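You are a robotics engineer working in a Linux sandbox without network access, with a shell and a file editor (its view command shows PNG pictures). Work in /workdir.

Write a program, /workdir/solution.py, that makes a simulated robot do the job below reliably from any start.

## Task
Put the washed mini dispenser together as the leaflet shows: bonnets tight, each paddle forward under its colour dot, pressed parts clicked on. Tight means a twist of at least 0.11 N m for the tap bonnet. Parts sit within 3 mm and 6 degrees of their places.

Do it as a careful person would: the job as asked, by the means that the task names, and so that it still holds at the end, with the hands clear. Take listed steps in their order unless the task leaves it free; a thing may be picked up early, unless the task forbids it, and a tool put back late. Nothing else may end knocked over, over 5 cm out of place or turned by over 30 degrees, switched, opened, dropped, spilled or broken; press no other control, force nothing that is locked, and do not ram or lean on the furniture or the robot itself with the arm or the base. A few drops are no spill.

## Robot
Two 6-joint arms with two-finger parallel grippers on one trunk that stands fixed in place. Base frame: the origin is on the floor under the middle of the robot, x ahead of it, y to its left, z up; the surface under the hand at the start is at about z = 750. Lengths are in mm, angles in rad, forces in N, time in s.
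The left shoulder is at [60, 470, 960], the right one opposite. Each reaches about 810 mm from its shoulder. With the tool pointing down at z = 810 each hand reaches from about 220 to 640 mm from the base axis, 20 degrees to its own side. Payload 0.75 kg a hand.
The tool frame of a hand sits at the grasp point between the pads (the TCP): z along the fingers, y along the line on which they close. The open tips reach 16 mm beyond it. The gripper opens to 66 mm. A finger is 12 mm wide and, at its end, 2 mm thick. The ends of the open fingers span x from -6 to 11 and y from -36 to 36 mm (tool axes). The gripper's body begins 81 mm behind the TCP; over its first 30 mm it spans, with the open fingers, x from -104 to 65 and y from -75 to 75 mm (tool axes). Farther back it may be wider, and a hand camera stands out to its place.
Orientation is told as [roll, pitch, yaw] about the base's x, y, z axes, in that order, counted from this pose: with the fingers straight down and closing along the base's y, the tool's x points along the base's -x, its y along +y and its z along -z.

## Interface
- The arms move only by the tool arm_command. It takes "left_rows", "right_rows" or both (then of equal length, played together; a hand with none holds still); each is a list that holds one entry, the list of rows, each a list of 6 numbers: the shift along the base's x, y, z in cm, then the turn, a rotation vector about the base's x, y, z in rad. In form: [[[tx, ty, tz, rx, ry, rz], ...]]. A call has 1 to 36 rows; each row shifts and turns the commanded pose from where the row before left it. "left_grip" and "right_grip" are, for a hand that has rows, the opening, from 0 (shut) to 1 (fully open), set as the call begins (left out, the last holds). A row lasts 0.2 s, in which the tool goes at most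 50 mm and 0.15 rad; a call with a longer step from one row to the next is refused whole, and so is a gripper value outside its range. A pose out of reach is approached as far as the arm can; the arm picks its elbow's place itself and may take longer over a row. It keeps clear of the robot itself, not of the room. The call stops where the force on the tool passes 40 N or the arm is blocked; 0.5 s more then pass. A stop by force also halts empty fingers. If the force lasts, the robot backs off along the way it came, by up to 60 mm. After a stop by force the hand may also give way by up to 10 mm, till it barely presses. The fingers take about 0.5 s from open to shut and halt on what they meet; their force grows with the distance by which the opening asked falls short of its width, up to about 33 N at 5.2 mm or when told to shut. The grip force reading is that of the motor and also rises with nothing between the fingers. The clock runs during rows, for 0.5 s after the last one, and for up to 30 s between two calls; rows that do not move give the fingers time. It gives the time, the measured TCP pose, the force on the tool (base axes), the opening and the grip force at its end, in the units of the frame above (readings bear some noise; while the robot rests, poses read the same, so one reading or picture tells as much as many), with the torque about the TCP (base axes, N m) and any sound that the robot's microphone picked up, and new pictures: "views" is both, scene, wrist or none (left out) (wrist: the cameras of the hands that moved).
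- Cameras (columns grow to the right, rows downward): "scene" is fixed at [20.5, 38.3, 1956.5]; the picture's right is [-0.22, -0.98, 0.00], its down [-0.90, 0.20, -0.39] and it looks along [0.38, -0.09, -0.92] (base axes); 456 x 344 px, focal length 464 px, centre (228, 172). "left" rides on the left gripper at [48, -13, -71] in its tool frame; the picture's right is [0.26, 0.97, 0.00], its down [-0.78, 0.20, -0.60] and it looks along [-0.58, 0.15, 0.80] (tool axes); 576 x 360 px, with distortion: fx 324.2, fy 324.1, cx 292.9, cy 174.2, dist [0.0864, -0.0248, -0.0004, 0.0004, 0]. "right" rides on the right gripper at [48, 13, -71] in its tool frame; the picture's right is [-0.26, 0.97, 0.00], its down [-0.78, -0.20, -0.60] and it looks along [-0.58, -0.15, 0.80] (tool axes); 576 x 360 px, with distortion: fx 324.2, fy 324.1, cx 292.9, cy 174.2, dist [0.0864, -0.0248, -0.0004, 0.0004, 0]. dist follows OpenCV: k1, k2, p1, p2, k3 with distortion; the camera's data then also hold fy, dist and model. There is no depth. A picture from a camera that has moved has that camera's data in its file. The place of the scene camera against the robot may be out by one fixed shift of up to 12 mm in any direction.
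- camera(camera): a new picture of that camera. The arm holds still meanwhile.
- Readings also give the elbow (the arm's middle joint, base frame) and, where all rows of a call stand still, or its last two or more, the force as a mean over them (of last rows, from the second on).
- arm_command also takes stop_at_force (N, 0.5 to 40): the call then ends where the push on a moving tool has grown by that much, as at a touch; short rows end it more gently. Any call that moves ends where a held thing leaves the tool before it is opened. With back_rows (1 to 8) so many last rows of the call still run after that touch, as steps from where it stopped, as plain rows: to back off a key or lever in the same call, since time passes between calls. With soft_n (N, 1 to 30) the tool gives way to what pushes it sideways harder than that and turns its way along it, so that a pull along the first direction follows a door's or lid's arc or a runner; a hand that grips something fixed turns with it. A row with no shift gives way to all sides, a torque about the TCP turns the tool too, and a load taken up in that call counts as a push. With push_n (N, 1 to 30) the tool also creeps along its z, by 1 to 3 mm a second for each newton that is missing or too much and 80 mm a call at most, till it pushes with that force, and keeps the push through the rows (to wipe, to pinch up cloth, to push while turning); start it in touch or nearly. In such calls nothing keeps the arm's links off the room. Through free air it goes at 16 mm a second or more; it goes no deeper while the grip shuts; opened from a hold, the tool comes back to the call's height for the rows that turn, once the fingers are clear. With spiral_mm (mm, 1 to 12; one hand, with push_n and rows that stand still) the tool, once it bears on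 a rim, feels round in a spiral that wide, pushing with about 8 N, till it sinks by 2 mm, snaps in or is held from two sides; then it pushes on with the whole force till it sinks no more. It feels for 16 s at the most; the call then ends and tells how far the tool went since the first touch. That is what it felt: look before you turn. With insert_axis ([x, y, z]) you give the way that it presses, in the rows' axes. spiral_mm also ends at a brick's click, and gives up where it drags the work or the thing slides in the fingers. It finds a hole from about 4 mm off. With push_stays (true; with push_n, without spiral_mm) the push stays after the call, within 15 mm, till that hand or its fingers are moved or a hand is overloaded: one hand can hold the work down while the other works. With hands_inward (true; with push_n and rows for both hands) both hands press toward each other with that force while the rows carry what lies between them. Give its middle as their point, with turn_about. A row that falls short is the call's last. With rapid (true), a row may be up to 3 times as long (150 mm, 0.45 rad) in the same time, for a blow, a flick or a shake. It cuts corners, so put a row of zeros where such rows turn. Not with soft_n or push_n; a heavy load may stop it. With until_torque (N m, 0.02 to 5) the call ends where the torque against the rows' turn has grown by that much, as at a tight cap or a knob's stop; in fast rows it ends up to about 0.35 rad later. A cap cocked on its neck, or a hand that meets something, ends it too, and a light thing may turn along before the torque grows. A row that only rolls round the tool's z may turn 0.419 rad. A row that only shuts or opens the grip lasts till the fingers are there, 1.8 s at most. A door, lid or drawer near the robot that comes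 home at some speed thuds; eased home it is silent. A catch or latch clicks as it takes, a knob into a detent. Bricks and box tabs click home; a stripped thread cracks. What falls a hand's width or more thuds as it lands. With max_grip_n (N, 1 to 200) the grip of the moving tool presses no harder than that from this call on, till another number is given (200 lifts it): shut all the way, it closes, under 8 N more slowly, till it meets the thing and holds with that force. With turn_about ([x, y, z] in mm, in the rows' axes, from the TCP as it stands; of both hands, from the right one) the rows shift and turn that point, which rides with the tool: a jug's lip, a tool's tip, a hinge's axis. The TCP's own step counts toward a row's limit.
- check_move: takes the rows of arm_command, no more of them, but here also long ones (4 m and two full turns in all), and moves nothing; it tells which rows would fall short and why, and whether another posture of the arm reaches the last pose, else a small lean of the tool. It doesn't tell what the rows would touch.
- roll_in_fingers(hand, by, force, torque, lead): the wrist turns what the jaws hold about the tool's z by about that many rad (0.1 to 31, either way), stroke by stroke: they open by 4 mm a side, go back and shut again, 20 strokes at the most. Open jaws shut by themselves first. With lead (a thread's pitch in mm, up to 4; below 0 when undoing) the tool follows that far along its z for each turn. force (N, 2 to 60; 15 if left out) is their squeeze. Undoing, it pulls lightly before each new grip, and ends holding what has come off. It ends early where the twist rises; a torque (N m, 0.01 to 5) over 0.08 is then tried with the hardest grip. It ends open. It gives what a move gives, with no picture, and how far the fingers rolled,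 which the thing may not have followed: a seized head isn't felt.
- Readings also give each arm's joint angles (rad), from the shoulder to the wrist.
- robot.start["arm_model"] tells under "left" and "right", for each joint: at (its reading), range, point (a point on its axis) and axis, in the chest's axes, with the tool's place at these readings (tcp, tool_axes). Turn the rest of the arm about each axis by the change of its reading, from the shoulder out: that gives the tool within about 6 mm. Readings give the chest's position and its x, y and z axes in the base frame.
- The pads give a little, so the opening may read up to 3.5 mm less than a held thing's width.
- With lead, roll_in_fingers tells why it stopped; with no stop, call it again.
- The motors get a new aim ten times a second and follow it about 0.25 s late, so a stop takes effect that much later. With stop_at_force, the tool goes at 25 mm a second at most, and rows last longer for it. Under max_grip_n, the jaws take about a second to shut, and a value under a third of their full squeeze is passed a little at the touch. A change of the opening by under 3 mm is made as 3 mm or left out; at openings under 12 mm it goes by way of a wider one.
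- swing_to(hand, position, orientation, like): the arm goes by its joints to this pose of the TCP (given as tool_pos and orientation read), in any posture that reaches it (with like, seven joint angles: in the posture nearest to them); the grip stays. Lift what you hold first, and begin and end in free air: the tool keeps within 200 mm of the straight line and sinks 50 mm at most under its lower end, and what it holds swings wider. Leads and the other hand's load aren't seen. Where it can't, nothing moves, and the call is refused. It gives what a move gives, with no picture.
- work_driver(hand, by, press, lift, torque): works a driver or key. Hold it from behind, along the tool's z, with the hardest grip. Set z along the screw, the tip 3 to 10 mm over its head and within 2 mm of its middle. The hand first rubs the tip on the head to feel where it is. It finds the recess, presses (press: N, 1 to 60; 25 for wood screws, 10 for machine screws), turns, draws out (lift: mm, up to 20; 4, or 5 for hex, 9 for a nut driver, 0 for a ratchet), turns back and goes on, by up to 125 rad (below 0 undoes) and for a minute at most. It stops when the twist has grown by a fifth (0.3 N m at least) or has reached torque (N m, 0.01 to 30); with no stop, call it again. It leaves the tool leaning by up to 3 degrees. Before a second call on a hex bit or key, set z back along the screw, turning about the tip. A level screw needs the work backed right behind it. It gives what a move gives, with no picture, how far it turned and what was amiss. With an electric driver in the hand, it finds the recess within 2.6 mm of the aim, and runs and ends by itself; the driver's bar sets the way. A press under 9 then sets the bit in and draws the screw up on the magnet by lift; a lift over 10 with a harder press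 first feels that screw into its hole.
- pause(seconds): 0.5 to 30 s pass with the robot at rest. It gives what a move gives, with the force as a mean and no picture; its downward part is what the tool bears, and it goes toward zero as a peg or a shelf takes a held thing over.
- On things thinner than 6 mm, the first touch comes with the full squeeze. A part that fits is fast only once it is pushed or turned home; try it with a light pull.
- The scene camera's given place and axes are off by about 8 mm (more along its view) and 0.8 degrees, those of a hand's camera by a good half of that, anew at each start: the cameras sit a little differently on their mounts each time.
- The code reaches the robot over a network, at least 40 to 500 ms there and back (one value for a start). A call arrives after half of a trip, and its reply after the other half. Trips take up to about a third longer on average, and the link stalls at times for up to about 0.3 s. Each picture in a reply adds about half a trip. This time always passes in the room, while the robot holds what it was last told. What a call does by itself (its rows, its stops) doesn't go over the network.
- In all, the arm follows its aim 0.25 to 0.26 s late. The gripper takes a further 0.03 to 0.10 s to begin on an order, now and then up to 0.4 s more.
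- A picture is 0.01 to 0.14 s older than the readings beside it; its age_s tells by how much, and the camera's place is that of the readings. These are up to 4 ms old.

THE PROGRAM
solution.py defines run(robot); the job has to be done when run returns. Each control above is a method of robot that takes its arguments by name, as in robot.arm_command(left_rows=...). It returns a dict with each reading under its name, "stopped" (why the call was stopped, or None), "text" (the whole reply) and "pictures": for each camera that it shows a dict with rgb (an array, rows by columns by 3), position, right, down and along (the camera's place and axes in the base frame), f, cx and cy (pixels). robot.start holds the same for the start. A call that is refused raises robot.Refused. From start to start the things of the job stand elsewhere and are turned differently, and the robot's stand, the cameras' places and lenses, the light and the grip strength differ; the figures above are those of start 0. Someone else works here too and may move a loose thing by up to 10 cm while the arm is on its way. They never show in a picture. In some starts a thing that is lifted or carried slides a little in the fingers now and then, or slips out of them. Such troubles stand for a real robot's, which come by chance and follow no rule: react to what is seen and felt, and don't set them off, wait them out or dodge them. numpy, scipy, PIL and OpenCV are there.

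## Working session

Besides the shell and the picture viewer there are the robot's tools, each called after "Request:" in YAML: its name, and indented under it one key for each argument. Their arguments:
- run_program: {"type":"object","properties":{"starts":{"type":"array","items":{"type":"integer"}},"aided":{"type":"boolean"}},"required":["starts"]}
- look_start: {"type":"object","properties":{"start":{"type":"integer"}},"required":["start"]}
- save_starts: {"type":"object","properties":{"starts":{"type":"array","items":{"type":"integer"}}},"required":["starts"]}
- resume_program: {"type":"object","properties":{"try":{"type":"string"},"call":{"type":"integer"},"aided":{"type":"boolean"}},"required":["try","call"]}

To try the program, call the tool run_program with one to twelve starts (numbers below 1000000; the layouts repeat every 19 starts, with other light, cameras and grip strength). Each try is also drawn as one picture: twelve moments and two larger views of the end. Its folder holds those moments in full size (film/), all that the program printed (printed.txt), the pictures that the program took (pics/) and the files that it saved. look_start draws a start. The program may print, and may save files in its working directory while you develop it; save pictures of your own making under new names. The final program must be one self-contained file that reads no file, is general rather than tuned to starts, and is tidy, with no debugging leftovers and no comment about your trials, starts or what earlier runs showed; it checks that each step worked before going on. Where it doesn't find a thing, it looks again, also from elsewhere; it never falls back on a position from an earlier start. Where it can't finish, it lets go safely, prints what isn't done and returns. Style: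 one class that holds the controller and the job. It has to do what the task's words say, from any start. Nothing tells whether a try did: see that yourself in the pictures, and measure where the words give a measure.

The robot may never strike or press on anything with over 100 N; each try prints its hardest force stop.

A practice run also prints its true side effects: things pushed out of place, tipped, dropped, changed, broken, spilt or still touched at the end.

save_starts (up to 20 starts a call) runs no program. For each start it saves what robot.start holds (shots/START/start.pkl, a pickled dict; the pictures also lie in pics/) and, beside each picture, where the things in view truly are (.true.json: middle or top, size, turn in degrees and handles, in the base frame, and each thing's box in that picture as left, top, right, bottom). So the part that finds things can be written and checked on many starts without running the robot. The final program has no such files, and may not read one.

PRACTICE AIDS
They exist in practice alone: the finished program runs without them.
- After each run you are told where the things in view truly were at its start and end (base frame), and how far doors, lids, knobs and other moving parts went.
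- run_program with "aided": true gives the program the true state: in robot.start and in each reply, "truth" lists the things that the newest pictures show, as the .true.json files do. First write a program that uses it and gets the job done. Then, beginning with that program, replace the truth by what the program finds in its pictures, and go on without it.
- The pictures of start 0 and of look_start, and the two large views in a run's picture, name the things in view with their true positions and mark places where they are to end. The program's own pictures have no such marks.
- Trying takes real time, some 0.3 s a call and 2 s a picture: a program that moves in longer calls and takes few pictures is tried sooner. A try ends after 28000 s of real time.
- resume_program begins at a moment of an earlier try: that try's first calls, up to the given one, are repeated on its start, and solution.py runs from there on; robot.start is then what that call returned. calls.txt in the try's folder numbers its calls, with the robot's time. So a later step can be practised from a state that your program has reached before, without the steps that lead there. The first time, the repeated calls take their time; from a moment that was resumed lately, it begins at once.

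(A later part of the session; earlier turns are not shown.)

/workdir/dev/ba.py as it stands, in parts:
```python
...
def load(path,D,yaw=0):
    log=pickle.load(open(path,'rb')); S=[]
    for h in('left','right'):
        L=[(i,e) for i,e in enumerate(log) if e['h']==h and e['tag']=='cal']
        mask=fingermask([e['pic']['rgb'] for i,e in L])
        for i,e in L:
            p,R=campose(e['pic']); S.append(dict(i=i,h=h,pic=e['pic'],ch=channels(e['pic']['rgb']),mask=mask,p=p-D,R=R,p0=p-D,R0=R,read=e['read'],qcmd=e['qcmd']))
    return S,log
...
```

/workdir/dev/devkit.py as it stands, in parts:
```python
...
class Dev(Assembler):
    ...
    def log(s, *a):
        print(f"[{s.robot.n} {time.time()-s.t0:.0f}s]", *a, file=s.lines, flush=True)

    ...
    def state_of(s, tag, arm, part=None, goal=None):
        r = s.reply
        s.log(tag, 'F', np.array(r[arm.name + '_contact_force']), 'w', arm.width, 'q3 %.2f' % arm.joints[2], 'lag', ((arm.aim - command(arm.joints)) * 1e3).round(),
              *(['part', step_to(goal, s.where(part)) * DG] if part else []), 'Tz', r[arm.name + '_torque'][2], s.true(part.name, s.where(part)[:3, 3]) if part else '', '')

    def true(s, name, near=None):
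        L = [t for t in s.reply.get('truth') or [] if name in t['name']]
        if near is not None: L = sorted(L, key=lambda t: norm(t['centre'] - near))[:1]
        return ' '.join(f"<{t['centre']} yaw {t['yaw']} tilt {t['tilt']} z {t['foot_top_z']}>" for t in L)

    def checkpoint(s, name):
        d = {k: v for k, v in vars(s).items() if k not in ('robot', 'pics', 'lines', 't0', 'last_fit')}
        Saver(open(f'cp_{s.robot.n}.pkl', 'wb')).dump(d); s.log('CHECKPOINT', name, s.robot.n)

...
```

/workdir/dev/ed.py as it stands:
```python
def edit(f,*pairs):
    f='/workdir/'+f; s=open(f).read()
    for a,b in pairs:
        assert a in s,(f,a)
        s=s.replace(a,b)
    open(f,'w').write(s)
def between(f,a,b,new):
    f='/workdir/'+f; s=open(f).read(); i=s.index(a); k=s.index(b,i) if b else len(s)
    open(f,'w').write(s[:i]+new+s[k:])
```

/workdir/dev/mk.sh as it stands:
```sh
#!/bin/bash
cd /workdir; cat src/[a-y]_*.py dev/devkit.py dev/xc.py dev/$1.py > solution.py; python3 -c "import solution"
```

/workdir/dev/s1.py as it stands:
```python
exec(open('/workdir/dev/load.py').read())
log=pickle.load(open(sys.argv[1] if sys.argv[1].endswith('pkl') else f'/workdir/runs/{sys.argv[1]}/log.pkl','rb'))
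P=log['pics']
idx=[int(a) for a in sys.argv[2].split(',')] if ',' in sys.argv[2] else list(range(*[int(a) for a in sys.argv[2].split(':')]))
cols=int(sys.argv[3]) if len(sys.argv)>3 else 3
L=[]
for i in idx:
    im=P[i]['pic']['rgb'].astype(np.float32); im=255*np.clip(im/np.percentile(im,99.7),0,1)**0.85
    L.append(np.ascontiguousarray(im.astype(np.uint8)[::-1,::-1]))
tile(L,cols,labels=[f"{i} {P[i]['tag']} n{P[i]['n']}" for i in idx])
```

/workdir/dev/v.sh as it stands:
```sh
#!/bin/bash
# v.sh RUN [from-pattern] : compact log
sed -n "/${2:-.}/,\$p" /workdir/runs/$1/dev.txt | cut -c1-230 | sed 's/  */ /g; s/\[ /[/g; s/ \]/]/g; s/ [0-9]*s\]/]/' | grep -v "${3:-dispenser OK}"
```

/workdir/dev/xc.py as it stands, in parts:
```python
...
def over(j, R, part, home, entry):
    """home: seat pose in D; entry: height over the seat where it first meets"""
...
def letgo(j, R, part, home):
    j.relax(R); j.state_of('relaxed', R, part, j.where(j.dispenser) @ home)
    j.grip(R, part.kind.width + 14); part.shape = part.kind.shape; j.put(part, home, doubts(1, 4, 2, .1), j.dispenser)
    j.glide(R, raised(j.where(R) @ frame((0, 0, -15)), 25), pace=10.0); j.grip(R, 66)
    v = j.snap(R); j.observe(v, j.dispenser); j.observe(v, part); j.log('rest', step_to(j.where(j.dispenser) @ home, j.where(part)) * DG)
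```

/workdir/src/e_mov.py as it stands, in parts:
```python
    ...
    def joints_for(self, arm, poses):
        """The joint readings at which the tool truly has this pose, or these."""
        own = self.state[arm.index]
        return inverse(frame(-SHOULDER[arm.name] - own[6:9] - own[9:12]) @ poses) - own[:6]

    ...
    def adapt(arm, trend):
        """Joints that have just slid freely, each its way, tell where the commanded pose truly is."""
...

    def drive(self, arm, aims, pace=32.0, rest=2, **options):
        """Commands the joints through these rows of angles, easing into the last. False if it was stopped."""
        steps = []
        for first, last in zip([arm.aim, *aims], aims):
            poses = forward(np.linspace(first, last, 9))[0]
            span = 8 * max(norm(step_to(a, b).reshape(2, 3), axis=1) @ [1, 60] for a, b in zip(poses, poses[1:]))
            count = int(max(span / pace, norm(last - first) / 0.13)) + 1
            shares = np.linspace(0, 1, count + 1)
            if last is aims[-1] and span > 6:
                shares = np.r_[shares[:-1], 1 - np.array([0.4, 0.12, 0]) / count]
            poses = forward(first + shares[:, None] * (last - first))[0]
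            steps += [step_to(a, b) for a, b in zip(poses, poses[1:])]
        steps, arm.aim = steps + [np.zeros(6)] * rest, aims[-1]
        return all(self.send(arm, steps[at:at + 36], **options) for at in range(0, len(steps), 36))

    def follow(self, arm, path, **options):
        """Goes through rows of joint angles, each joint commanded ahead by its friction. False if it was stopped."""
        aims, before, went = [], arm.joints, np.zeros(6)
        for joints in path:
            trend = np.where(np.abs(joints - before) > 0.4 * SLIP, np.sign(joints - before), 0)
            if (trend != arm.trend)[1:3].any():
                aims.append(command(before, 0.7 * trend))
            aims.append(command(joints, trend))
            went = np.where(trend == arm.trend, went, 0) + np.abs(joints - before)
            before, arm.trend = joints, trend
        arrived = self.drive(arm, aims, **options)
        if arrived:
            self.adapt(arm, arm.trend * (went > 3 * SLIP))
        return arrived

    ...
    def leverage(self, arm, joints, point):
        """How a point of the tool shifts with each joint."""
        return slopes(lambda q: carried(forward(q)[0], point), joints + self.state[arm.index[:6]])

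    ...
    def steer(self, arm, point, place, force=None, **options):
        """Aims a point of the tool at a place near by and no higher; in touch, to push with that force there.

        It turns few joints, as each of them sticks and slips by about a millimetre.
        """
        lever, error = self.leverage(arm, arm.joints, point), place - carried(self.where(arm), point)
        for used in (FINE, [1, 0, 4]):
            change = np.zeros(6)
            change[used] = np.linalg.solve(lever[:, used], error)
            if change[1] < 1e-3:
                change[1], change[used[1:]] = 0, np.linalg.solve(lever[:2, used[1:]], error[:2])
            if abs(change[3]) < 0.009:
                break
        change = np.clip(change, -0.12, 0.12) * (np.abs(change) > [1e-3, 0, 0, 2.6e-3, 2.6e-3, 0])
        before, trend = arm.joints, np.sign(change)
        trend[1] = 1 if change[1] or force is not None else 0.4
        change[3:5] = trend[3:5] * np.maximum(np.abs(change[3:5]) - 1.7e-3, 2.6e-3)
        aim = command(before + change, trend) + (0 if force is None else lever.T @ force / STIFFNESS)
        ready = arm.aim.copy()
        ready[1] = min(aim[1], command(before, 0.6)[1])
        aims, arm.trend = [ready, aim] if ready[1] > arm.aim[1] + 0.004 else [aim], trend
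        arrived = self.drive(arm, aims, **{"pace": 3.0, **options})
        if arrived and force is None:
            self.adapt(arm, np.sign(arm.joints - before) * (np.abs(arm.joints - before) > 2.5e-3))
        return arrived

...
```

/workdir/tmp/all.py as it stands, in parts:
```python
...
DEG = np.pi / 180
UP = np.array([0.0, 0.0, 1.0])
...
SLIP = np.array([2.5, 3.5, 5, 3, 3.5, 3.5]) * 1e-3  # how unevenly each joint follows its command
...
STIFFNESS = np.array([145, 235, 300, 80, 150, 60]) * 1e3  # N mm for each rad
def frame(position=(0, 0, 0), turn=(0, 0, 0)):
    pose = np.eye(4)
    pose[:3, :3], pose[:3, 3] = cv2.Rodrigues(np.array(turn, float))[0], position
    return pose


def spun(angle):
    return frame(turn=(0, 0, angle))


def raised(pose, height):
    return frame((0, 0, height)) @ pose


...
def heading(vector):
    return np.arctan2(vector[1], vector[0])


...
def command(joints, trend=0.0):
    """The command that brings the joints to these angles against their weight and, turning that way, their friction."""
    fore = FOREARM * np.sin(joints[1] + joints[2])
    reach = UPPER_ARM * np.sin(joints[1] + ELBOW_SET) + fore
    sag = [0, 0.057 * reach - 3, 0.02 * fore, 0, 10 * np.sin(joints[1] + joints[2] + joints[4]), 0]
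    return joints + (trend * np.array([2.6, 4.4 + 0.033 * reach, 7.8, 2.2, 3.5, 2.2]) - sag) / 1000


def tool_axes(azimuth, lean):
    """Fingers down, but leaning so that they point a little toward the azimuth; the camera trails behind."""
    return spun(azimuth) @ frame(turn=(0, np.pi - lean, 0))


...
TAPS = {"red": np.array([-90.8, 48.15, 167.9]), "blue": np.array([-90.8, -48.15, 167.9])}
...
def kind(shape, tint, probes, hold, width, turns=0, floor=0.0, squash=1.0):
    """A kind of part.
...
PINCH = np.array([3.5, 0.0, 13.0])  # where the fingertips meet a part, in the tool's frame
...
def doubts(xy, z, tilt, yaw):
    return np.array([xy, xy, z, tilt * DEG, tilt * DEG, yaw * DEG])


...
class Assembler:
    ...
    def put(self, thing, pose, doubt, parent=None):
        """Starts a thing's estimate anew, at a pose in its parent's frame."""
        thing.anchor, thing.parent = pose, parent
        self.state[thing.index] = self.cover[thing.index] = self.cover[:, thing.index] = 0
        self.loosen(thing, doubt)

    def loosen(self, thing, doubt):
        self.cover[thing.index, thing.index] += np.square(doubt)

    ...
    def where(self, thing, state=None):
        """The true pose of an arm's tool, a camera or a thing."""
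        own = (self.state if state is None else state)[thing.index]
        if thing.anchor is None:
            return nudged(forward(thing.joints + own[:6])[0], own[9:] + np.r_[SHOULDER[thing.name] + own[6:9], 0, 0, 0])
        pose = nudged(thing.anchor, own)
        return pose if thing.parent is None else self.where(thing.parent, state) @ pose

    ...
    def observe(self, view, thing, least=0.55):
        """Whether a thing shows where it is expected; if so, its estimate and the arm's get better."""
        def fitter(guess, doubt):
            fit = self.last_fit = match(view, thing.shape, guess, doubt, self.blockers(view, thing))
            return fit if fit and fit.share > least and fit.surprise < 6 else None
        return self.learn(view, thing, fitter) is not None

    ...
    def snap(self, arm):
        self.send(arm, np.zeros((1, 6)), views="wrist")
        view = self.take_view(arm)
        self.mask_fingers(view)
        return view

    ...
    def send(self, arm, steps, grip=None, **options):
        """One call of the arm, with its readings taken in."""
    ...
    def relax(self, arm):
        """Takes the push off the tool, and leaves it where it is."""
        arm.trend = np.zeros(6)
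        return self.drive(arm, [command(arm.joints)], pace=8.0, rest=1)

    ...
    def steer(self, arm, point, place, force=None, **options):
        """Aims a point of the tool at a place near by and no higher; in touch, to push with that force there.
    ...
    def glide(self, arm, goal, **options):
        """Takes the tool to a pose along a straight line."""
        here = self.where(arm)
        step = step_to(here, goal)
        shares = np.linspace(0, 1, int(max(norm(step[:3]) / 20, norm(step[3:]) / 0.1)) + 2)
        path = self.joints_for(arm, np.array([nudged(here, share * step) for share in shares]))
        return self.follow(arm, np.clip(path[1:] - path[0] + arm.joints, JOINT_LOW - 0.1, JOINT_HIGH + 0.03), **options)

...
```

View /workdir/tmp/a.png

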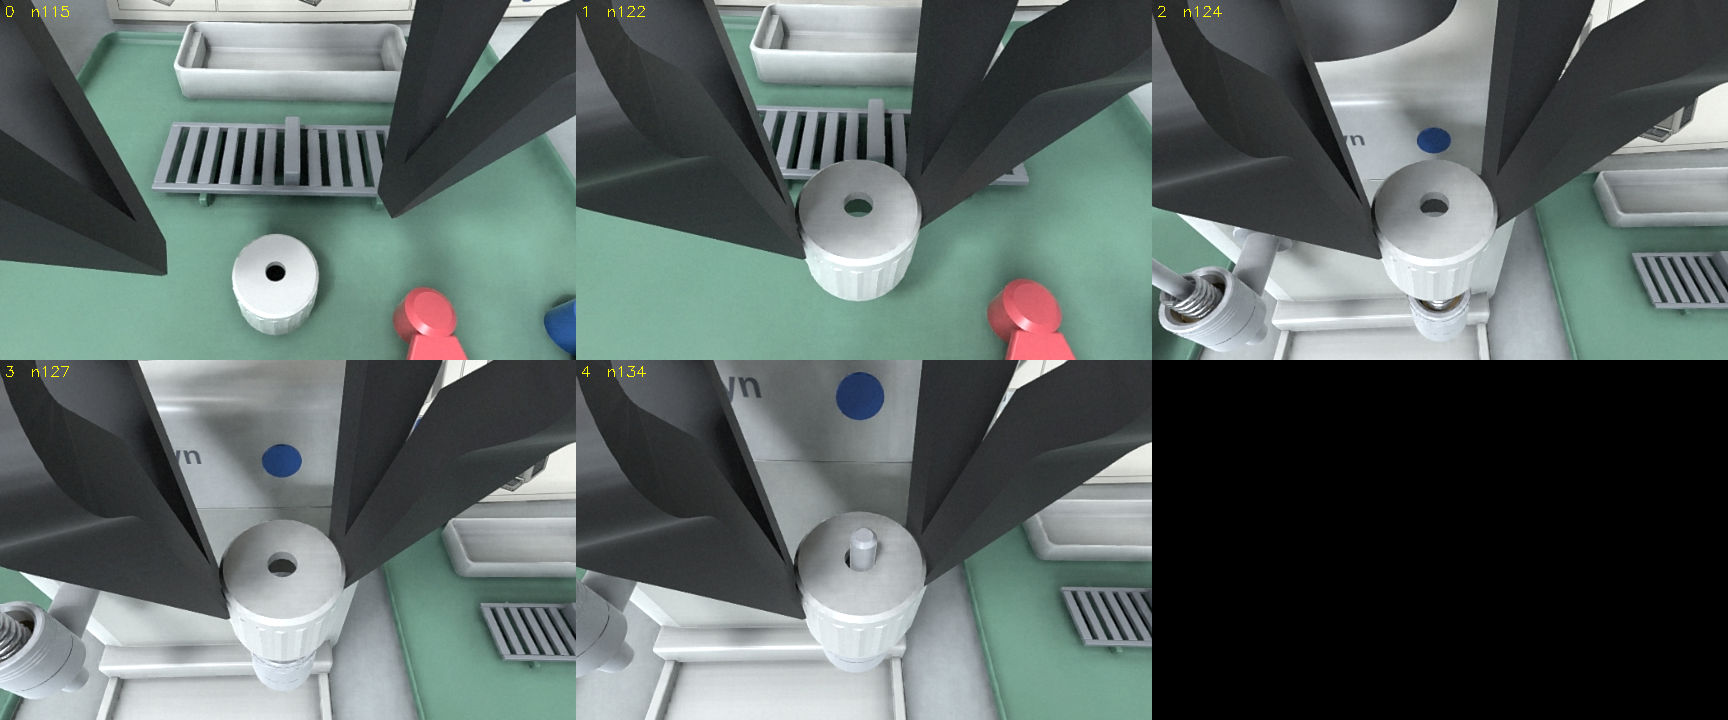

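View /workdir/start0/pics/000_scene.png

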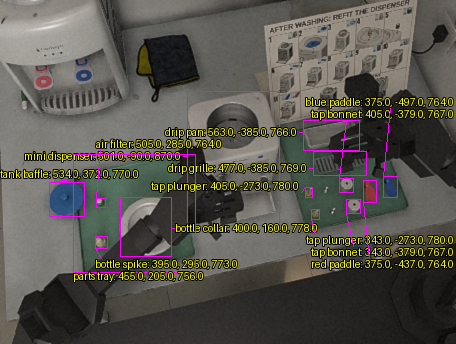

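```bash
cd /workdir && python3 - <<'E'
exec(open('dev/ed.py').read())
edit('src/e_mov.py',
('''    def follow(self, arm, path, **options):
        """Goes through rows of joint angles, each joint commanded ahead by its friction. False if it was stopped."""
        aims, before, went = [], arm.joints, np.zeros(6)
        for joints in path:
            trend = np.where(np.abs(joints - before) > 0.4 * SLIP, np.sign(joints - before), 0)
            if (trend != arm.trend)[1:3].any():
                aims.append(command(before, 0.7 * trend))
            aims.append(command(joints, trend))
''','''    def follow(self, arm, path, force=None, **options):
        """Goes through rows of joint angles, each joint commanded ahead by its friction. False if it was stopped.

        A force tells that the fingertips are in touch, and how they are to push on the way.
        """
        aims, before, went = [], arm.joints, np.zeros(6)
        for joints in path:
            trend = np.where(np.abs(joints - before) > 0.4 * SLIP, np.sign(joints - before), 0)
            push = 0 if force is None else self.leverage(arm, joints, PINCH).T @ force / STIFFNESS
            if (trend != arm.trend)[1:3].any():
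                aims.append(command(before, 0.7 * trend) + push)
            aims.append(command(joints, trend) + push)
'''),
('''        if arrived:
            self.adapt(arm, arm.trend * (went > 3 * SLIP))''','''        if arrived and force is None:
            self.adapt(arm, arm.trend * (went > 3 * SLIP))'''),
('''    def drive(self, arm, aims, pace=32.0, rest=2, **options):''','''    def drive(self, arm, aims, pace=32.0, rest=2, wait=0, **options):'''),
('''        steps = []
        for first, last in zip''','''        steps = [np.zeros(6)] * wait
        for first, last in zip'''))
E
cat > dev/x7.py <<'E'

RESUME='016_start0/cp_134'
def experiment(j):
    R = j.right
    part, tap = [p for p in j.parts if p.name == 'bonnet'][0], TAPS['blue']
    seat = lambda: j.where(j.dispenser) @ frame(tap - 2 * UP)
    grasp = inv(j.where(part)) @ j.where(R)
    th0 = heading((inv(seat()) @ j.where(R) @ inv(frame(part.kind.hold) @ tool_axes(0, 0) @ frame(-PINCH)))[:2, 0]); j.log('th0', th0)
    grasp = frame(part.kind.hold) @ tool_axes(0, 0) @ frame(-PINCH)
    def path(a, b, drop): return j.joints_for(R, np.array([raised(seat(), -drop) @ spun(t) @ grasp for t in np.linspace(a, b, 6)[1:]]))
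    def st(tag): j.log(tag, 'F', np.array(j.reply['right_contact_force']), 'T', j.reply['right_torque'], 'w', R.width, j.reply['right_grip_force'], 'lag', ((R.aim - command(R.joints)) * 1e3).round(), (inv(seat()) @ carried_pose(R))[:3, 3], j.true('bonnet', seat()[:3, 3]))
    carried_pose = lambda R: j.where(R) @ frame(PINCH)
    A = 0.75
    j.follow(R, path(th0, -A, 0), force=-5 * UP); st('first')
    for k in range(14):
        j.follow(R, path(-A, A, 2), grip=44, wait=2, rest=1); st('back')
        if k == 0:
            j.put(part, frame(tap - 2 * UP), doubts(0.5, 3, 1, .1), j.dispenser)
        if k % 3 == 0:
            v = j.snap(R); j.observe(v, j.dispenser); j.loosen(part, doubts(0, 2, 0, 0)); j.observe(v, part); j.log('   z', (inv(j.where(j.dispenser)) @ j.where(part))[:3, 3]); j.checkpoint('open')
        j.follow(R, path(A, -A, 2), grip=0, max_grip_n=12, wait=5, force=-3 * UP); st(f'turn {k}')
E
dev/mk.sh x7
```

```text
(no output)
```

Request:
resume_program:
  try: "016_start0"
  call: 134
  aided: true

```text
start 0: the program ran to its end; ended at 452 s after 34 calls; force stops 0; side effects: mini bonnet1 is still touched; picture: runs/017_start0/film.png
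truly, at the start (base frame, mm): mini dispenser middle [501.0, -90.0, 870.0], turned -90.0 degrees; bottle collar middle [400.0, 160.0, 778.0], turned -90.0 degrees; tap plunger middle [343.0, -273.0, 780.0], turned -90.0 degrees; tap spring middle [343.0, -323.0, 763.0], turned -90.0 degrees; tap plunger middle [405.0, -273.0, 780.0], turned -90.0 degrees; tap spring middle [405.0, -323.0, 763.0], turned -90.0 degrees; drip pan middle [563.0, -385.0, 766.0], turned -90.0 degrees; drip grille middle [477.0, -385.0, 769.0], turned -90.0 degrees; tank baffle middle [534.0, 372.0, 770.0], turned 73.0 degrees; bottle spike middle [395.0, 295.0, 773.0], turned -90.0 degrees; air filter middle [505.0, 285.0, 764.0], turned -90.0 degrees; tap bonnet middle [343.0, -379.0, 767.0], turned -90.0 degrees; red paddle middle [375.0, -437.0, 764.0], turned -90.0 degrees; tap bonnet middle [405.0, -379.0, 767.0], turned -90.0 degrees; blue paddle middle [375.0, -497.0, 764.0], turned -90.0 degrees; parts tray middle [455.0, 205.0, 756.0], turned -90.0 degrees
truly, at the end (base frame, mm): mini dispenser middle [500.0, -91.0, 870.0], turned -90.0 degrees; bottle collar middle [400.0, 160.0, 778.0], turned -90.0 degrees; tap plunger middle [409.0, -140.0, 926.0], turned -80.0 degrees; tap spring middle [408.0, -140.0, 923.0], turned -80.0 degrees; drip pan middle [563.0, -385.0, 766.0], turned -90.0 degrees; drip grille middle [477.0, -385.0, 769.0], turned -90.0 degrees; tank baffle middle [534.0, 372.0, 770.0], turned 73.0 degrees; bottle spike middle [395.0, 295.0, 773.0], turned -90.0 degrees; air filter middle [505.0, 285.0, 764.0], turned -90.0 degrees; tap bonnet middle [343.0, -379.0, 767.0], turned -90.0 degrees; red paddle middle [375.0, -437.0, 764.0], turned -90.0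 degrees; tap bonnet middle [409.0, -140.0, 923.0], turned -91.0 degrees; parts tray middle [455.0, -385.0, 756.0], turned -90.0 degrees; parts tray middle [455.0, 205.0, 756.0], turned -90.0 degrees; leaflet middle [735.0, -439.0, 883.0], turned -88.0 degrees
calls 168 pics 5 real 294
```

```bash
cd /workdir && dev/v.sh 017_start0; python3 dev/s1.py 017_start0 0:5 3
```

```text
[134] th0 0.2533566609238975
[135] first F [13.9 11.4 -0.7] T [-0.09, 0.17, 0.02] w 31.7 9.9 lag [0. -21. 8. 3. 7. 3.] [0.9 -0.04 10.22] <[410.0, -139.0, 929.0] yaw -148.0 tilt 0 z [916.0, 942.0]>
[136] back F [2.3 3.3 -0.1] T [-0.01, 0.04, -0.05] w 43.7 0.0 lag [1. -5. 5. -2. -3. -5.] [-0.55 1.25 14.23] <[410.0, -138.0, 929.0] yaw -148.0 tilt 0 z [916.0, 942.0]>
[137] pic 0 right bonnet OK share 0.86 n 202 surprise 0.4 step [-0.09 -0.77 1.1 -0.07 0.06 0.04]
[137] z [-90.74 -48.21 164.57]
[137] CHECKPOINT open 137
[138] turn 0 F [7. 5.2 0.1] T [0.22, -0.2, 0.09] w 31.7 10.0 lag [-1. -15. 7. 3. 3. 0.] [0.05 0.39 13.7] <[410.0, -138.0, 928.0] yaw 125.0 tilt 0 z [915.0, 941.0]>
[139] back F [3.8 1.7 1.7] T [0.03, -0.01, -0.05] w 43.7 0.0 lag [3. -1. -0. -2. 4. -4.] [0.36 0.68 14.67] <[410.0, -138.0, 928.0] yaw 125.0 tilt 0 z [915.0, 941.0]>
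[140] turn 1 F [4.6 3. -4.4] T [0.14, -0.22, 0.04] w 32.2 9.5 lag [-2. -15. 7. 2. 3. 8.] [-0.13 0.54 13.7] <[410.0, -138.0, 928.0] yaw 40.0 tilt 0 z [915.0, 941.0]>
[141] back F [-1.7 -1.9 -1.9] T [0.03, -0.12, -0.03] w 43.9 0.0 lag [3. 1. -2. -4. -1. -4.] [-1.06 -0.05 15.07] <[410.0, -139.0, 928.0] yaw 40.0 tilt 0 z [915.0, 941.0]>
[142] turn 2 F [4.3 4.5 -4.2] T [0.16, -0.22, 0.0] w 32.4 9.9 lag [-4. -15. 10. 2. -0. 8.] [-0.67 1.36 14.59] <[410.0, -139.0, 927.0] yaw -46.0 tilt 0 z [914.0, 940.0]>
[143] back F [-3.4 -2.3 -2.1] T [-0.01, 0.03, -0.01] w 43.4 0.1 lag [3. 1. -0. -4. -5. -5.] [-1.3 -0.27 15.67] <[410.0, -139.0, 927.0] yaw -46.0 tilt 0 z [914.0, 940.0]>
[144] pic 1 right bonnet OK share 0.85 n 203 surprise 1.1 step [-0.05 -1. 0.84 0.03 -0.06 -0.05]
[144] z [-90.82 -48.29 163.21]
[144] CHECKPOINT open 144
[145] turn 3 F [7.7 6.4 -0.1] T [0.03, -0.09, 0.06] w 32.6 9.6 lag [-3. -11. 3. 3. 9. 4.] [-0.51 1.15 14.58] <[410.0, -139.0, 927.0] yaw -131.0 tilt 0 z [914.0, 940.0]>
[146] back F [-6.8 -6.1 -2.9] T [0.15, -0.12, -0.03] w 43.7 0.0 lag [3. 4. -6. -2. -0. -4.] [-1.29 -0.89 15.3] <[410.0, -139.0, 927.0] yaw -131.0 tilt 0 z [914.0, 940.0]>
[147] turn 4 F [6.9 5.3 -1.6] T [-0.04, -0.01, 0.04] w 32.4 9.0 lag [-2. -10. 3. -4. 5. 5.] [-1.3 1.12 14.92] <[410.0, -139.0, 926.0] yaw 143.0 tilt 0 z [913.0, 939.0]>
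[148] back F [2.5 1.7 -1.] T [0.05, -0.06, -0.04] w 44.4 0.0 lag [3. 1. -4. -2. 4. -2.] [-0.33 -0.01 14.43] <[410.0, -139.0, 926.0] yaw 143.0 tilt 0 z [913.0, 939.0]>
[149] turn 5 F [7.1 6.8 0.4] T [0.09, -0.11, 0.02] w 31.9 10.4 lag [-2. -13. 5. -0. 3. 6.] [-0.72 0.52 14.05] <[410.0, -139.0, 926.0] yaw 59.0 tilt 0 z [913.0, 939.0]>
[150] back F [-2.3 -2.8 -1.2] T [-0.03, 0.13, -0.01] w 43.9 0.1 lag [2. 4. -9. -0. 2. -10.] [-1.94 -0.73 14.42] <[410.0, -139.0, 926.0] yaw 59.0 tilt 0 z [913.0, 939.0]>
[151] pic 2 right bonnet OK share 0.86 n 201 surprise 0.9 step [0.05 -0.85 1.18 -0.02 -0.04 -0.01]
[151] z [-90.8 -48.27 161.76]
[151] CHECKPOINT open 151
[152] turn 6 F [11.1 11.8 0.8] T [-0.11, 0.1, 0.06] w 31.7 9.9 lag [-4. -11. 1. -0. 7. -1.] [-1.39 1.2 14.35] <[410.0, -139.0, 925.0] yaw -27.0 tilt 0 z [912.0, 938.0]>
[153] back F [2.1 1.4 0.1] T [0.09, -0.08, -0.05] w 43.7 0.1 lag [3. 1. -0. -4. 0. -5.] [-0.47 0.43 15.56] <[410.0, -139.0, 925.0] yaw -27.0 tilt 0 z [912.0, 938.0]>
[154] turn 7 F [6.6 6.8 -1.9] T [0.09, -0.17, 0.01] w 32.2 10.0 lag [-2. -11. 2. 2. 9. -1.] [-0.02 0.58 14.08] <[410.0, -139.0, 925.0] yaw -114.0 tilt 0 z [912.0, 938.0]>
[155] back F [-4.2 -4.1 -2.] T [0.04, -0.12, -0.01] w 44.2 0.1 lag [3. 6. -7. -5. -1. -7.] [-2.04 -0.72 15.93] <[410.0, -139.0, 925.0] yaw -114.0 tilt 0 z [912.0, 938.0]>
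[156] turn 8 F [9.5 8.4 -1.] T [-0.08, -0.03, 0.07] w 32.4 10.0 lag [-4. -8. -0. -4. 10. 3.] [-1.72 2.04 14.96] <[410.0, -139.0, 924.0] yaw 160.0 tilt 0 z [911.0, 937.0]>
[157] back F [3.4 1.7 -0.5] T [0.03, -0.07, 0.01] w 44.4 0.0 lag [5. 2. -7. -5. 6. -4.] [-0.35 -0.49 13.98] <[410.0, -139.0, 924.0] yaw 160.0 tilt 0 z [911.0, 937.0]>
[158] pic 3 right bonnet OK share 0.80 n 202 surprise 1.0 step [-0.03 -0.84 1.43 -0.04 0.03 -0.]
[158] z [-90.75 -48.24 160.18]
[158] CHECKPOINT open 158
[159] turn 9 F [11.4 11.2 0.1] T [0.0, 0.18, 0.02] w 32.6 9.7 lag [-2. -11. 0. -2. 10. 0.] [-0.62 1.21 14.05] <[410.0, -139.0, 924.0] yaw 75.0 tilt 0 z [911.0, 937.0]>
[160] back F [-2.1 -2.5 -2.4] T [0.14, -0.13, -0.04] w 43.7 0.1 lag [2. 4. -8. -4. 2. -10.] [-2.14 0.25 14.93] <[410.0, -139.0, 924.0] yaw 75.0 tilt 0 z [911.0, 937.0]>
[161] turn 10 F [10.7 11.1 -0.2] T [-0.08, 0.21, 0.01] w 32.6 9.9 lag [-4. -10. -0. -2. 9. -1.] [-1.64 1.58 13.95] <[410.0, -139.0, 923.0] yaw -11.0 tilt 0 z [910.0, 936.0]>
[162] back F [-1.2 -1.3 -1.2] T [0.02, -0.03, -0.03] w 43.7 0.1 lag [3. 2. -5. -5. -1. -7.] [-1.54 -0.24 14.85] <[410.0, -139.0, 923.0] yaw -11.0 tilt 0 z [910.0, 936.0]>
[163] turn 11 F [8.6 9.3 -1.5] T [-0.06, -0.01, 0.19] w 31.7 10.2 lag [-4. -8. -4. -2. 14. 12.] [-1.63 1.57 13.74] <[410.0, -138.0, 923.0] yaw -86.0 tilt 0 z [910.0, 936.0]>
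[164] back F [-0.4 -1.4 -2.1] T [0.04, -0.08, -0.06] w 43.7 0.1 lag [4. 2. -5. -7. -1. -10.] [-1.84 0.08 14.86] <[410.0, -138.0, 923.0] yaw -86.0 tilt 0 z [910.0, 936.0]>
[165] pic 4 right bonnet OK share 0.81 n 192 surprise 0.7 step [-0.02 -0.76 1.12 -0.01 0. -0.01]
[165] z [-90.72 -48.24 158.85]
[165] CHECKPOINT open 165
[166] turn 12 F [2.7 6.5 -0.3] T [0.25, -0.14, 0.13] w 31.4 10.2 lag [-13. -6. -5. -11. 10. 3.] [-6.96 5.75 14.45] <[410.0, -139.0, 923.0] yaw -91.0 tilt 0 z [910.0, 936.0]>
[167] back F [-1.8 -1.6 -2.] T [0.03, -0.04, 0.01] w 44.4 0.1 lag [5. 6. -7. -9. -1. -7.] [-1.75 -0.62 16.2] <[410.0, -140.0, 923.0] yaw -91.0 tilt 0 z [910.0, 936.0]>
[168] turn 13 F [12.1 9.2 1.] T [-0.18, 0.07, 0.07] w 31.9 10.5 lag [-4. -10. -2. 3. 7. -4.] [-1.61 0.16 13.34] <[409.0, -140.0, 923.0] yaw -91.0 tilt 0 z [910.0, 936.0]>
```

```bash
cd /workdir && python3 - <<'E'
import pickle
log=pickle.load(open('runs/017_start0/log.pkl','rb'))
r=log['calls'][-1]['reply']
print(r['text']); print([t for t in r['truth'] if 'bonnet' in t['name'] or 'disp' in t['name']])
print(r.keys())
E
cat > dev/x7.py <<'E'

RESUME='017_start0/cp_165'
def experiment(j):
    R = j.right
    part, tap = [p for p in j.parts if p.name == 'bonnet'][0], TAPS['blue']
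    seat = lambda: j.where(j.dispenser) @ frame(tap - 9 * UP)
    def st(tag): j.log(tag, 'F', np.array(j.reply['right_contact_force']), 'T', j.reply['right_torque'], 'w', R.width, j.reply['right_grip_force'], 'lag', ((R.aim - command(R.joints)) * 1e3).round(), 'q6 %.1f' % (R.joints[5] / DEG), (inv(seat()) @ carried_pose(R))[:3, 3], j.true('bonnet', seat()[:3, 3]), j.true('disp'))
    carried_pose = lambda R: j.where(R) @ frame(PINCH)
    grasp = frame(part.kind.hold) @ tool_axes(0, 0) @ frame((0, 0, -9))
    j.follow(R, [j.joints_for(R, seat() @ spun(0.6) @ grasp)], pace=3.0); st('in')
    j.relax(R)
    j.send(R, np.zeros((4, 6)), grip=0, max_grip_n=200); st('shut')
    for k in range(26):
        d = np.zeros(6); d[5] = 0.02 if k < 14 else 0.05
        j.drive(R, [R.aim + d], rest=1); st(f'step {k}')
    j.snap(R)
E
dev/mk.sh x7
```

```text
t: 451.8
left_tool_pos: [298.3, 450.9, 1083.5]
left_orientation: [0.004, -0.209, 0.0]
left_contact_force: [-1.2, -0.3, -0.5]
left_mean force: [-0.09, 0.12, 0.16]
left_torque: [-0.04, -0.01, 0.01]
left_gripper_width: 66.0
left_grip_force: 0.0
left_joint angles: [0.101, -0.531, 0.0, 2.0, -0.024, 1.464, 0.101]
left_elbow: [-40.0, 480.1, 1248.8]
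right_tool_pos: [410.7, -145.5, 943.9]
right_orientation: [-0.023, 0.042, -0.813]
right_contact_force: [12.1, 9.2, 1.0]
right_mean force: [10.68, 8.78, 1.33]
right_torque: [-0.18, 0.07, 0.07]
right_gripper_width: 31.9
right_grip_force: 10.5
right_joint angles: [0.73, 0.468, 0.0, 1.297, 0.044, 1.403, 1.534]
right_elbow: [200.0, -345.0, 1201.1]
right joints allow a turn about the tool's z of: [1.396, -4.538]
chest position: [0.1, -0.0, 960.1]
chest axes: [[1.0, 0.0, 0.0], [0.0, 1.0, 0.0], [0.0, 0.0, 1.0]]
[{'name': 'mini dispenser', 'centre': [500.0, -91.0, 870.0], 'size': [200.0, 251.0, 239.0], 'yaw': -90.0, 'tilt': 0, 'foot_top_z': [750.0, 989.0]}, {'name': 'tap bonnet', 'centre': [343.0, -379.0, 767.0], 'size': [33.0, 33.0, 26.0], 'yaw': -90.0, 'tilt': 0, 'foot_top_z': [754.0, 780.0]}, {'name': 'tap bonnet', 'centre': [409.0, -140.0, 923.0], 'size': [33.0, 33.0, 26.0], 'yaw': -91.0, 'tilt': 0, 'foot_top_z': [910.0, 936.0]}]
dict_keys(['stopped', 'text', 't', 'left_tool_pos', 'left_orientation', 'left_contact_force', 'left_mean force', 'left_torque', 'left_gripper_width', 'left_grip_force', 'left_joint angles', 'left_elbow', 'right_tool_pos', 'right_orientation', 'right_contact_force', 'right_mean force', 'right_torque', 'right_gripper_width', 'right_grip_force', 'right_joint angles', 'right_elbow', "right joints allow a turn about the tool's z of", 'chest position', 'chest axes', 'truth'])
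```

Request:
resume_program:
  try: "017_start0"
  call: 165
  aided: true

```text
start 0: the program ran to its end; ended at 465 s after 30 calls; force stops 0; side effects: mini bonnet1 is still touched; picture: runs/018_start0/film.png
truly, at the start (base frame, mm): mini dispenser middle [501.0, -90.0, 870.0], turned -90.0 degrees; bottle collar middle [400.0, 160.0, 778.0], turned -90.0 degrees; tap plunger middle [343.0, -273.0, 780.0], turned -90.0 degrees; tap spring middle [343.0, -323.0, 763.0], turned -90.0 degrees; tap plunger middle [405.0, -273.0, 780.0], turned -90.0 degrees; tap spring middle [405.0, -323.0, 763.0], turned -90.0 degrees; drip pan middle [563.0, -385.0, 766.0], turned -90.0 degrees; drip grille middle [477.0, -385.0, 769.0], turned -90.0 degrees; tank baffle middle [534.0, 372.0, 770.0], turned 73.0 degrees; bottle spike middle [395.0, 295.0, 773.0], turned -90.0 degrees; air filter middle [505.0, 285.0, 764.0], turned -90.0 degrees; tap bonnet middle [343.0, -379.0, 767.0], turned -90.0 degrees; red paddle middle [375.0, -437.0, 764.0], turned -90.0 degrees; tap bonnet middle [405.0, -379.0, 767.0], turned -90.0 degrees; blue paddle middle [375.0, -497.0, 764.0], turned -90.0 degrees; parts tray middle [455.0, 205.0, 756.0], turned -90.0 degrees
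truly, at the end (base frame, mm): mini dispenser middle [500.0, -90.0, 870.0], turned -90.0 degrees; bottle collar middle [400.0, 160.0, 778.0], turned -90.0 degrees; tap plunger middle [409.0, -139.0, 926.0], turned -80.0 degrees; tap spring middle [408.0, -139.0, 923.0], turned -80.0 degrees; drip pan middle [563.0, -385.0, 766.0], turned -90.0 degrees; drip grille middle [477.0, -385.0, 769.0], turned -90.0 degrees; tank baffle middle [534.0, 372.0, 770.0], turned 73.0 degrees; bottle spike middle [395.0, 295.0, 773.0], turned -90.0 degrees; air filter middle [505.0, 285.0, 764.0], turned -90.0 degrees; tap bonnet middle [343.0, -379.0, 767.0], turned -90.0 degrees; red paddle middle [375.0, -437.0, 764.0], turned -90.0 degrees; tap bonnet middle [410.0, -138.0, 923.0], turned -91.0 degrees; parts tray middle [455.0, -385.0, 756.0], turned -90.0 degrees; parts tray middle [455.0, 205.0, 756.0], turned -90.0 degrees
calls 195 pics 1 real 55
```

```bash
cd /workdir && dev/v.sh 018_start0
```

```text
[166] in F [9.3 8.7 1.1] T [-0.08, 0.12, 0.01] w 43.7 0.0 lag [1. -16. 6. -7. -5. 1.] q6 10.7 [-3.85 -1.87 15.] <[410.0, -138.0, 923.0] yaw -86.0 tilt 0 z [910.0, 936.0]> <[500.0, -90.0, 870.0] yaw -90.0 tilt 0 z [750
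[168] shut F [-2.3 -2.3 0.] T [0.13, -0.11, -0.01] w 31.7 32.9 lag [0. -0. -2. 1. 1. -1.] q6 10.8 [-3.99 -2.23 14.41] <[410.0, -138.0, 923.0] yaw -86.0 tilt 0 z [910.0, 936.0]> <[500.0, -90.0, 870.0] yaw -90.0 tilt 0 z [75
[169] step 0 F [-0.5 -2.8 0.2] T [0.23, 0.02, 0.24] w 31.7 33.0 lag [0. -0. -2. 1. 1. 15.] q6 11.0 [-4. -2.21 14.41] <[410.0, -138.0, 923.0] yaw -86.0 tilt 0 z [910.0, 936.0]> <[500.0, -90.0, 870.0] yaw -90.0 tilt 0 z [75
[170] step 1 F [3.6 1.9 0.6] T [0.14, 0.23, 0.2] w 31.7 33.1 lag [0. -0. -2. 1. 1. 12.] q6 12.3 [-4.06 -2.14 14.41] <[410.0, -138.0, 923.0] yaw -87.0 tilt 0 z [910.0, 936.0]> <[500.0, -90.0, 870.0] yaw -90.0 tilt 0 z [750.0,
[171] step 2 F [2.6 0.2 0.2] T [0.05, -0.01, 0.22] w 31.7 33.2 lag [0. -0. -4. 1. 1. 11.] q6 13.5 [-4.51 -2.44 13.83] <[410.0, -138.0, 923.0] yaw -88.0 tilt 0 z [910.0, 936.0]> <[500.0, -90.0, 870.0] yaw -90.0 tilt 0 z [750
[172] step 3 F [1.8 0.4 1.1] T [0.19, 0.15, 0.2] w 31.7 33.0 lag [0. -0. -4. 1. 1. 7.] q6 14.9 [-4.56 -2.37 13.83] <[410.0, -138.0, 923.0] yaw -89.0 tilt 0 z [910.0, 936.0]> <[500.0, -90.0, 870.0] yaw -90.0 tilt 0 z [750.0
[173] step 4 F [1.2 -0.7 0.6] T [0.21, 0.04, 0.21] w 31.7 32.9 lag [0. -0. -4. 1. 1. 15.] q6 15.6 [-4.59 -2.33 13.83] <[410.0, -138.0, 923.0] yaw -90.0 tilt 0 z [910.0, 936.0]> <[500.0, -90.0, 870.0] yaw -90.0 tilt 0 z [7
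[174] step 5 F [3. 0.6 0.7] T [0.21, 0.07, 0.23] w 31.7 32.9 lag [0. -0. -4. 1. 1. 12.] q6 16.9 [-4.63 -2.25 13.83] <[410.0, -138.0, 923.0] yaw -91.0 tilt 0 z [910.0, 936.0]> <[500.0, -90.0, 870.0] yaw -90.0 tilt 0 z [750.
[175] step 6 F [1.8 0. -0.4] T [0.12, -0.02, 0.38] w 31.7 32.9 lag [0. -0. -4. 1. 1. 22.] q6 17.5 [-4.65 -2.22 13.83] <[410.0, -138.0, 923.0] yaw -91.0 tilt 0 z [910.0, 936.0]> <[500.0, -90.0, 870.0] yaw -90.0 tilt 0 z [
[176] step 7 F [-2.4 -4.7 -0.4] T [0.04, -0.23, 0.35] w 31.7 33.2 lag [0. -0. -2. 0. -0. 26.] q6 18.4 [-4.58 -1.79 14.41] <[410.0, -138.0, 923.0] yaw -91.0 tilt 0 z [910.0, 936.0]> <[500.0, -90.0, 870.0] yaw -90.0 tilt 0 z [
[177] step 8 F [-1.6 -1.9 -0.1] T [0.08, -0.19, 0.2] w 31.4 32.2 lag [0. -0. -2. 0. -0. 6.] q6 20.7 [-4.64 -1.66 14.41] <[410.0, -138.0, 923.0] yaw -91.0 tilt 0 z [910.0, 936.0]> <[500.0, -90.0, 870.0] yaw -90.0 tilt 0 z [7
[178] step 9 F [4.9 3.6 1.9] T [-0.29, 0.05, 0.26] w 31.4 31.4 lag [0. -0. -4. 0. -0. 19.] q6 21.1 [-5.06 -2.01 13.83] <[410.0, -138.0, 923.0] yaw -91.0 tilt 0 z [910.0, 936.0]> <[500.0, -90.0, 870.0] yaw -90.0 tilt 0 z [750
[179] step 10 F [-0.3 -1.9 0.1] T [0.08, -0.08, 0.3] w 31.4 31.3 lag [-2. -0. -4. 0. -0. 16.] q6 22.4 [-5.74 -1.23 13.83] <[410.0, -138.0, 923.0] yaw -91.0 tilt 0 z [910.0, 936.0]> <[500.0, -90.0, 870.0] yaw -90.0 tilt 0 z [
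[180] step 11 F [-2. -2. 0.] T [-0.05, -0.01, 0.32] w 31.2 31.3 lag [-2. -0. -2. 0. -2. 22.] q6 23.2 [-5.68 -1.1 14.42] <[410.0, -138.0, 923.0] yaw -91.0 tilt 0 z [910.0, 936.0]> <[500.0, -90.0, 870.0] yaw -90.0 tilt 0 z [7
[181] step 12 F [1.8 1.8 -0.2] T [-0.11, 0.1, 0.29] w 31.2 30.7 lag [0. -0. -4. 0. -0. 19.] q6 24.5 [-5.14 -1.81 13.83] <[410.0, -138.0, 923.0] yaw -91.0 tilt 0 z [910.0, 936.0]> <[500.0, -90.0, 870.0] yaw -90.0 tilt 0 z [
[182] step 13 F [4.3 3.3 0.6] T [-0.12, 0.16, 0.31] w 31.2 30.7 lag [-2. -0. -4. 0. -0. 17.] q6 25.8 [-5.82 -1.04 13.83] <[410.0, -138.0, 923.0] yaw -91.0 tilt 0 z [910.0, 936.0]> <[500.0, -90.0, 870.0] yaw -90.0 tilt 0 z [75
[183] step 14 F [1.6 1.3 -0.8] T [-0.08, -0.02, 0.32] w 31.0 30.3 lag [-2. -0. -4. 0. -0. 16.] q6 28.7 [-5.88 -0.87 13.83] <[410.0, -138.0, 923.0] yaw -91.0 tilt 0 z [910.0, 936.0]> <[500.0, -90.0, 870.0] yaw -90.0 tilt 0 z
[184] step 15 F [6.4 4.8 1.8] T [-0.18, 0.17, 0.39] w 31.0 30.0 lag [-2. -0. -4. 0. 1. 22.] q6 31.2 [-5.76 -0.57 13.83] <[410.0, -138.0, 923.0] yaw -91.0 tilt 0 z [910.0, 936.0]> <[500.0, -90.0, 870.0] yaw -90.0 tilt 0 z [75
[185] step 16 F [5.6 3.2 1.7] T [-0.12, 0.18, 0.42] w 31.0 29.9 lag [-2. 2. -4. 1. 3. 31.] q6 33.6 [-5.29 -0.25 14.78] <[410.0, -138.0, 923.0] yaw -91.0 tilt 0 z [910.0, 936.0]> <[500.0, -90.0, 870.0] yaw -90.0 tilt 0 z [75
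[186] step 17 F [2.3 1.4 -0.7] T [0.09, -0.06, 0.52] w 31.2 30.7 lag [-2. 2. -4. 1. 3. 35.] q6 36.2 [-5.32 -0.09 14.78] <[410.0, -138.0, 923.0] yaw -92.0 tilt 0 z [910.0, 936.0]> <[500.0, -90.0, 870.0] yaw -90.0 tilt 0 z 
[187] step 18 F [3.5 2.5 2.9] T [0.07, -0.06, 0.54] w 31.2 30.9 lag [-2. 2. -5. 1. 1. 33.] q6 39.2 [-5.86 -0.39 14.5] <[410.0, -138.0, 923.0] yaw -92.0 tilt 0 z [910.0, 936.0]> <[500.0, -90.0, 870.0] yaw -90.0 tilt 0 z [75
[188] step 19 F [4. 2.6 3.9] T [-0.05, 0.01, 0.52] w 31.2 30.8 lag [-4. 2. -5. 1. -0. 34.] q6 42.0 [-6.69 0.34 14.5] <[410.0, -138.0, 923.0] yaw -91.0 tilt 0 z [910.0, 936.0]> <[500.0, -90.0, 870.0] yaw -90.0 tilt 0 z [75
[189] step 20 F [0.8 1.2 -0.3] T [0.11, -0.1, 0.49] w 31.0 30.1 lag [-4. 2. -5. -2. -2. 30.] q6 45.1 [-7.43 0.7 14.52] <[410.0, -138.0, 923.0] yaw -91.0 tilt 0 z [910.0, 936.0]> <[500.0, -90.0, 870.0] yaw -90.0 tilt 0 z [
[190] step 21 F [-1.8 -0.5 -0.4] T [0.05, -0.1, 0.37] w 30.7 29.2 lag [-5. 2. -5. -6. -4. 19.] q6 48.6 [-8.63 1.58 14.54] <[410.0, -138.0, 923.0] yaw -91.0 tilt 0 z [910.0, 936.0]> <[500.0, -90.0, 870.0] yaw -90.0 tilt 0 z [
[191] step 22 F [-1.8 0.1 -0.1] T [0.1, 0.01, 0.33] w 30.5 28.3 lag [-7. 2. -7. -6. -4. 20.] q6 51.4 [-9.68 2.07 13.96] <[410.0, -138.0, 923.0] yaw -91.0 tilt 0 z [910.0, 936.0]> <[500.0, -90.0, 870.0] yaw -90.0 tilt 0 z [7
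[192] step 23 F [-3.7 -2.5 0.6] T [0.11, -0.08, 0.46] w 30.2 27.6 lag [-7. 4. -7. -6. -6. 23.] q6 54.1 [-9.92 1.99 14.93] <[410.0, -138.0, 923.0] yaw -91.0 tilt 0 z [910.0, 936.0]> <[500.0, -90.0, 870.0] yaw -90.0 tilt 0 z 
[193] step 24 F [-3.2 -0.9 0.4] T [0.08, -0.17, 0.43] w 30.2 27.6 lag [-9. 4. -7. -7. -6. 27.] q6 56.7 [-10.7 2.99 14.93] <[410.0, -138.0, 923.0] yaw -91.0 tilt 0 z [910.0, 936.0]> <[500.0, -90.0, 870.0] yaw -90.0 tilt 0
[194] step 25 F [-2.2 1.2 1.5] T [-0.05, 0.08, 0.4] w 30.0 25.9 lag [-11. 4. -7. -9. -6. 23.] q6 59.8 [-11.61 4.17 14.94] <[410.0, -138.0, 923.0] yaw -91.0 tilt 0 z [910.0, 936.0]> <[500.0, -90.0, 870.0] yaw -90.0 t
```

```bash
cd /workdir
cat > dev/x8.py <<'E'

RESUME='017_start0/cp_165'
def experiment(j):
    R = j.right
    j.glide(R, raised(j.where(R) @ frame((0, 0, -15)), 35), pace=10.0)
    part, tap = [p for p in j.parts if p.name == 'blue paddle'][0], TAPS['blue']
    home, seat, point = over(j, R, part, frame((*tap[:2], 188)), 14)
    j.checkpoint('over')
    for h, f in ((10, 0), (6, 3), (4, 6), (2, 10), (0, 14), (0, 18), (0, 22), (0, 26)):
        here = j.where(part)[:3, 3]
        j.steer(R, point(), np.r_[seat()[:2, 3], max(seat()[2, 3] + h, here[2] - 6)], -f * UP); j.state_of(f'down {h} {f}', R, part, seat())
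    v = j.snap(R); j.observe(v, part)
    letgo(j, R, part, home)
    j.checkpoint('on')
E
dev/mk.sh x8
```

```text
(no output)
```

Request:
resume_program:
  try: "017_start0"
  call: 165
  aided: true

```text
start 0: the program ran to its end; ended at 492 s after 31 calls; force stops 0; side effects: none; picture: runs/019_start0/film.png
truly, at the start (base frame, mm): mini dispenser middle [501.0, -90.0, 870.0], turned -90.0 degrees; bottle collar middle [400.0, 160.0, 778.0], turned -90.0 degrees; tap plunger middle [343.0, -273.0, 780.0], turned -90.0 degrees; tap spring middle [343.0, -323.0, 763.0], turned -90.0 degrees; tap plunger middle [405.0, -273.0, 780.0], turned -90.0 degrees; tap spring middle [405.0, -323.0, 763.0], turned -90.0 degrees; drip pan middle [563.0, -385.0, 766.0], turned -90.0 degrees; drip grille middle [477.0, -385.0, 769.0], turned -90.0 degrees; tank baffle middle [534.0, 372.0, 770.0], turned 73.0 degrees; bottle spike middle [395.0, 295.0, 773.0], turned -90.0 degrees; air filter middle [505.0, 285.0, 764.0], turned -90.0 degrees; tap bonnet middle [343.0, -379.0, 767.0], turned -90.0 degrees; red paddle middle [375.0, -437.0, 764.0], turned -90.0 degrees; tap bonnet middle [405.0, -379.0, 767.0], turned -90.0 degrees; blue paddle middle [375.0, -497.0, 764.0], turned -90.0 degrees; parts tray middle [455.0, 205.0, 756.0], turned -90.0 degrees
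truly, at the end (base frame, mm): mini dispenser middle [500.0, -90.0, 870.0], turned -90.0 degrees; bottle collar middle [400.0, 160.0, 778.0], turned -90.0 degrees; tap spring middle [408.0, -44.0, 923.0], turned -173.0 degrees; tap plunger middle [409.0, -43.0, 926.0], turned -139.0 degrees; drip pan middle [563.0, -385.0, 766.0], turned -90.0 degrees; drip grille middle [477.0, -385.0, 769.0], turned -90.0 degrees; tank baffle middle [534.0, 372.0, 770.0], turned 73.0 degrees; bottle spike middle [395.0, 295.0, 773.0], turned -90.0 degrees; air filter middle [505.0, 285.0, 764.0], turned -90.0 degrees; tap bonnet middle [343.0, -379.0, 767.0], turned -90.0 degrees; red paddle middle [375.0, -437.0, 764.0], turned -90.0 degrees; tap bonnet middle [410.0, -139.0, 923.0], turned -86.0 degrees; blue paddle middle [390.0, -139.0, 946.0], turned -89.0 degrees; parts tray middle [455.0, -385.0, 756.0], turned -90.0 degrees; parts tray middle [455.0, 205.0, 756.0], turned -90.0 degrees
calls 196 pics 6 real 126
```

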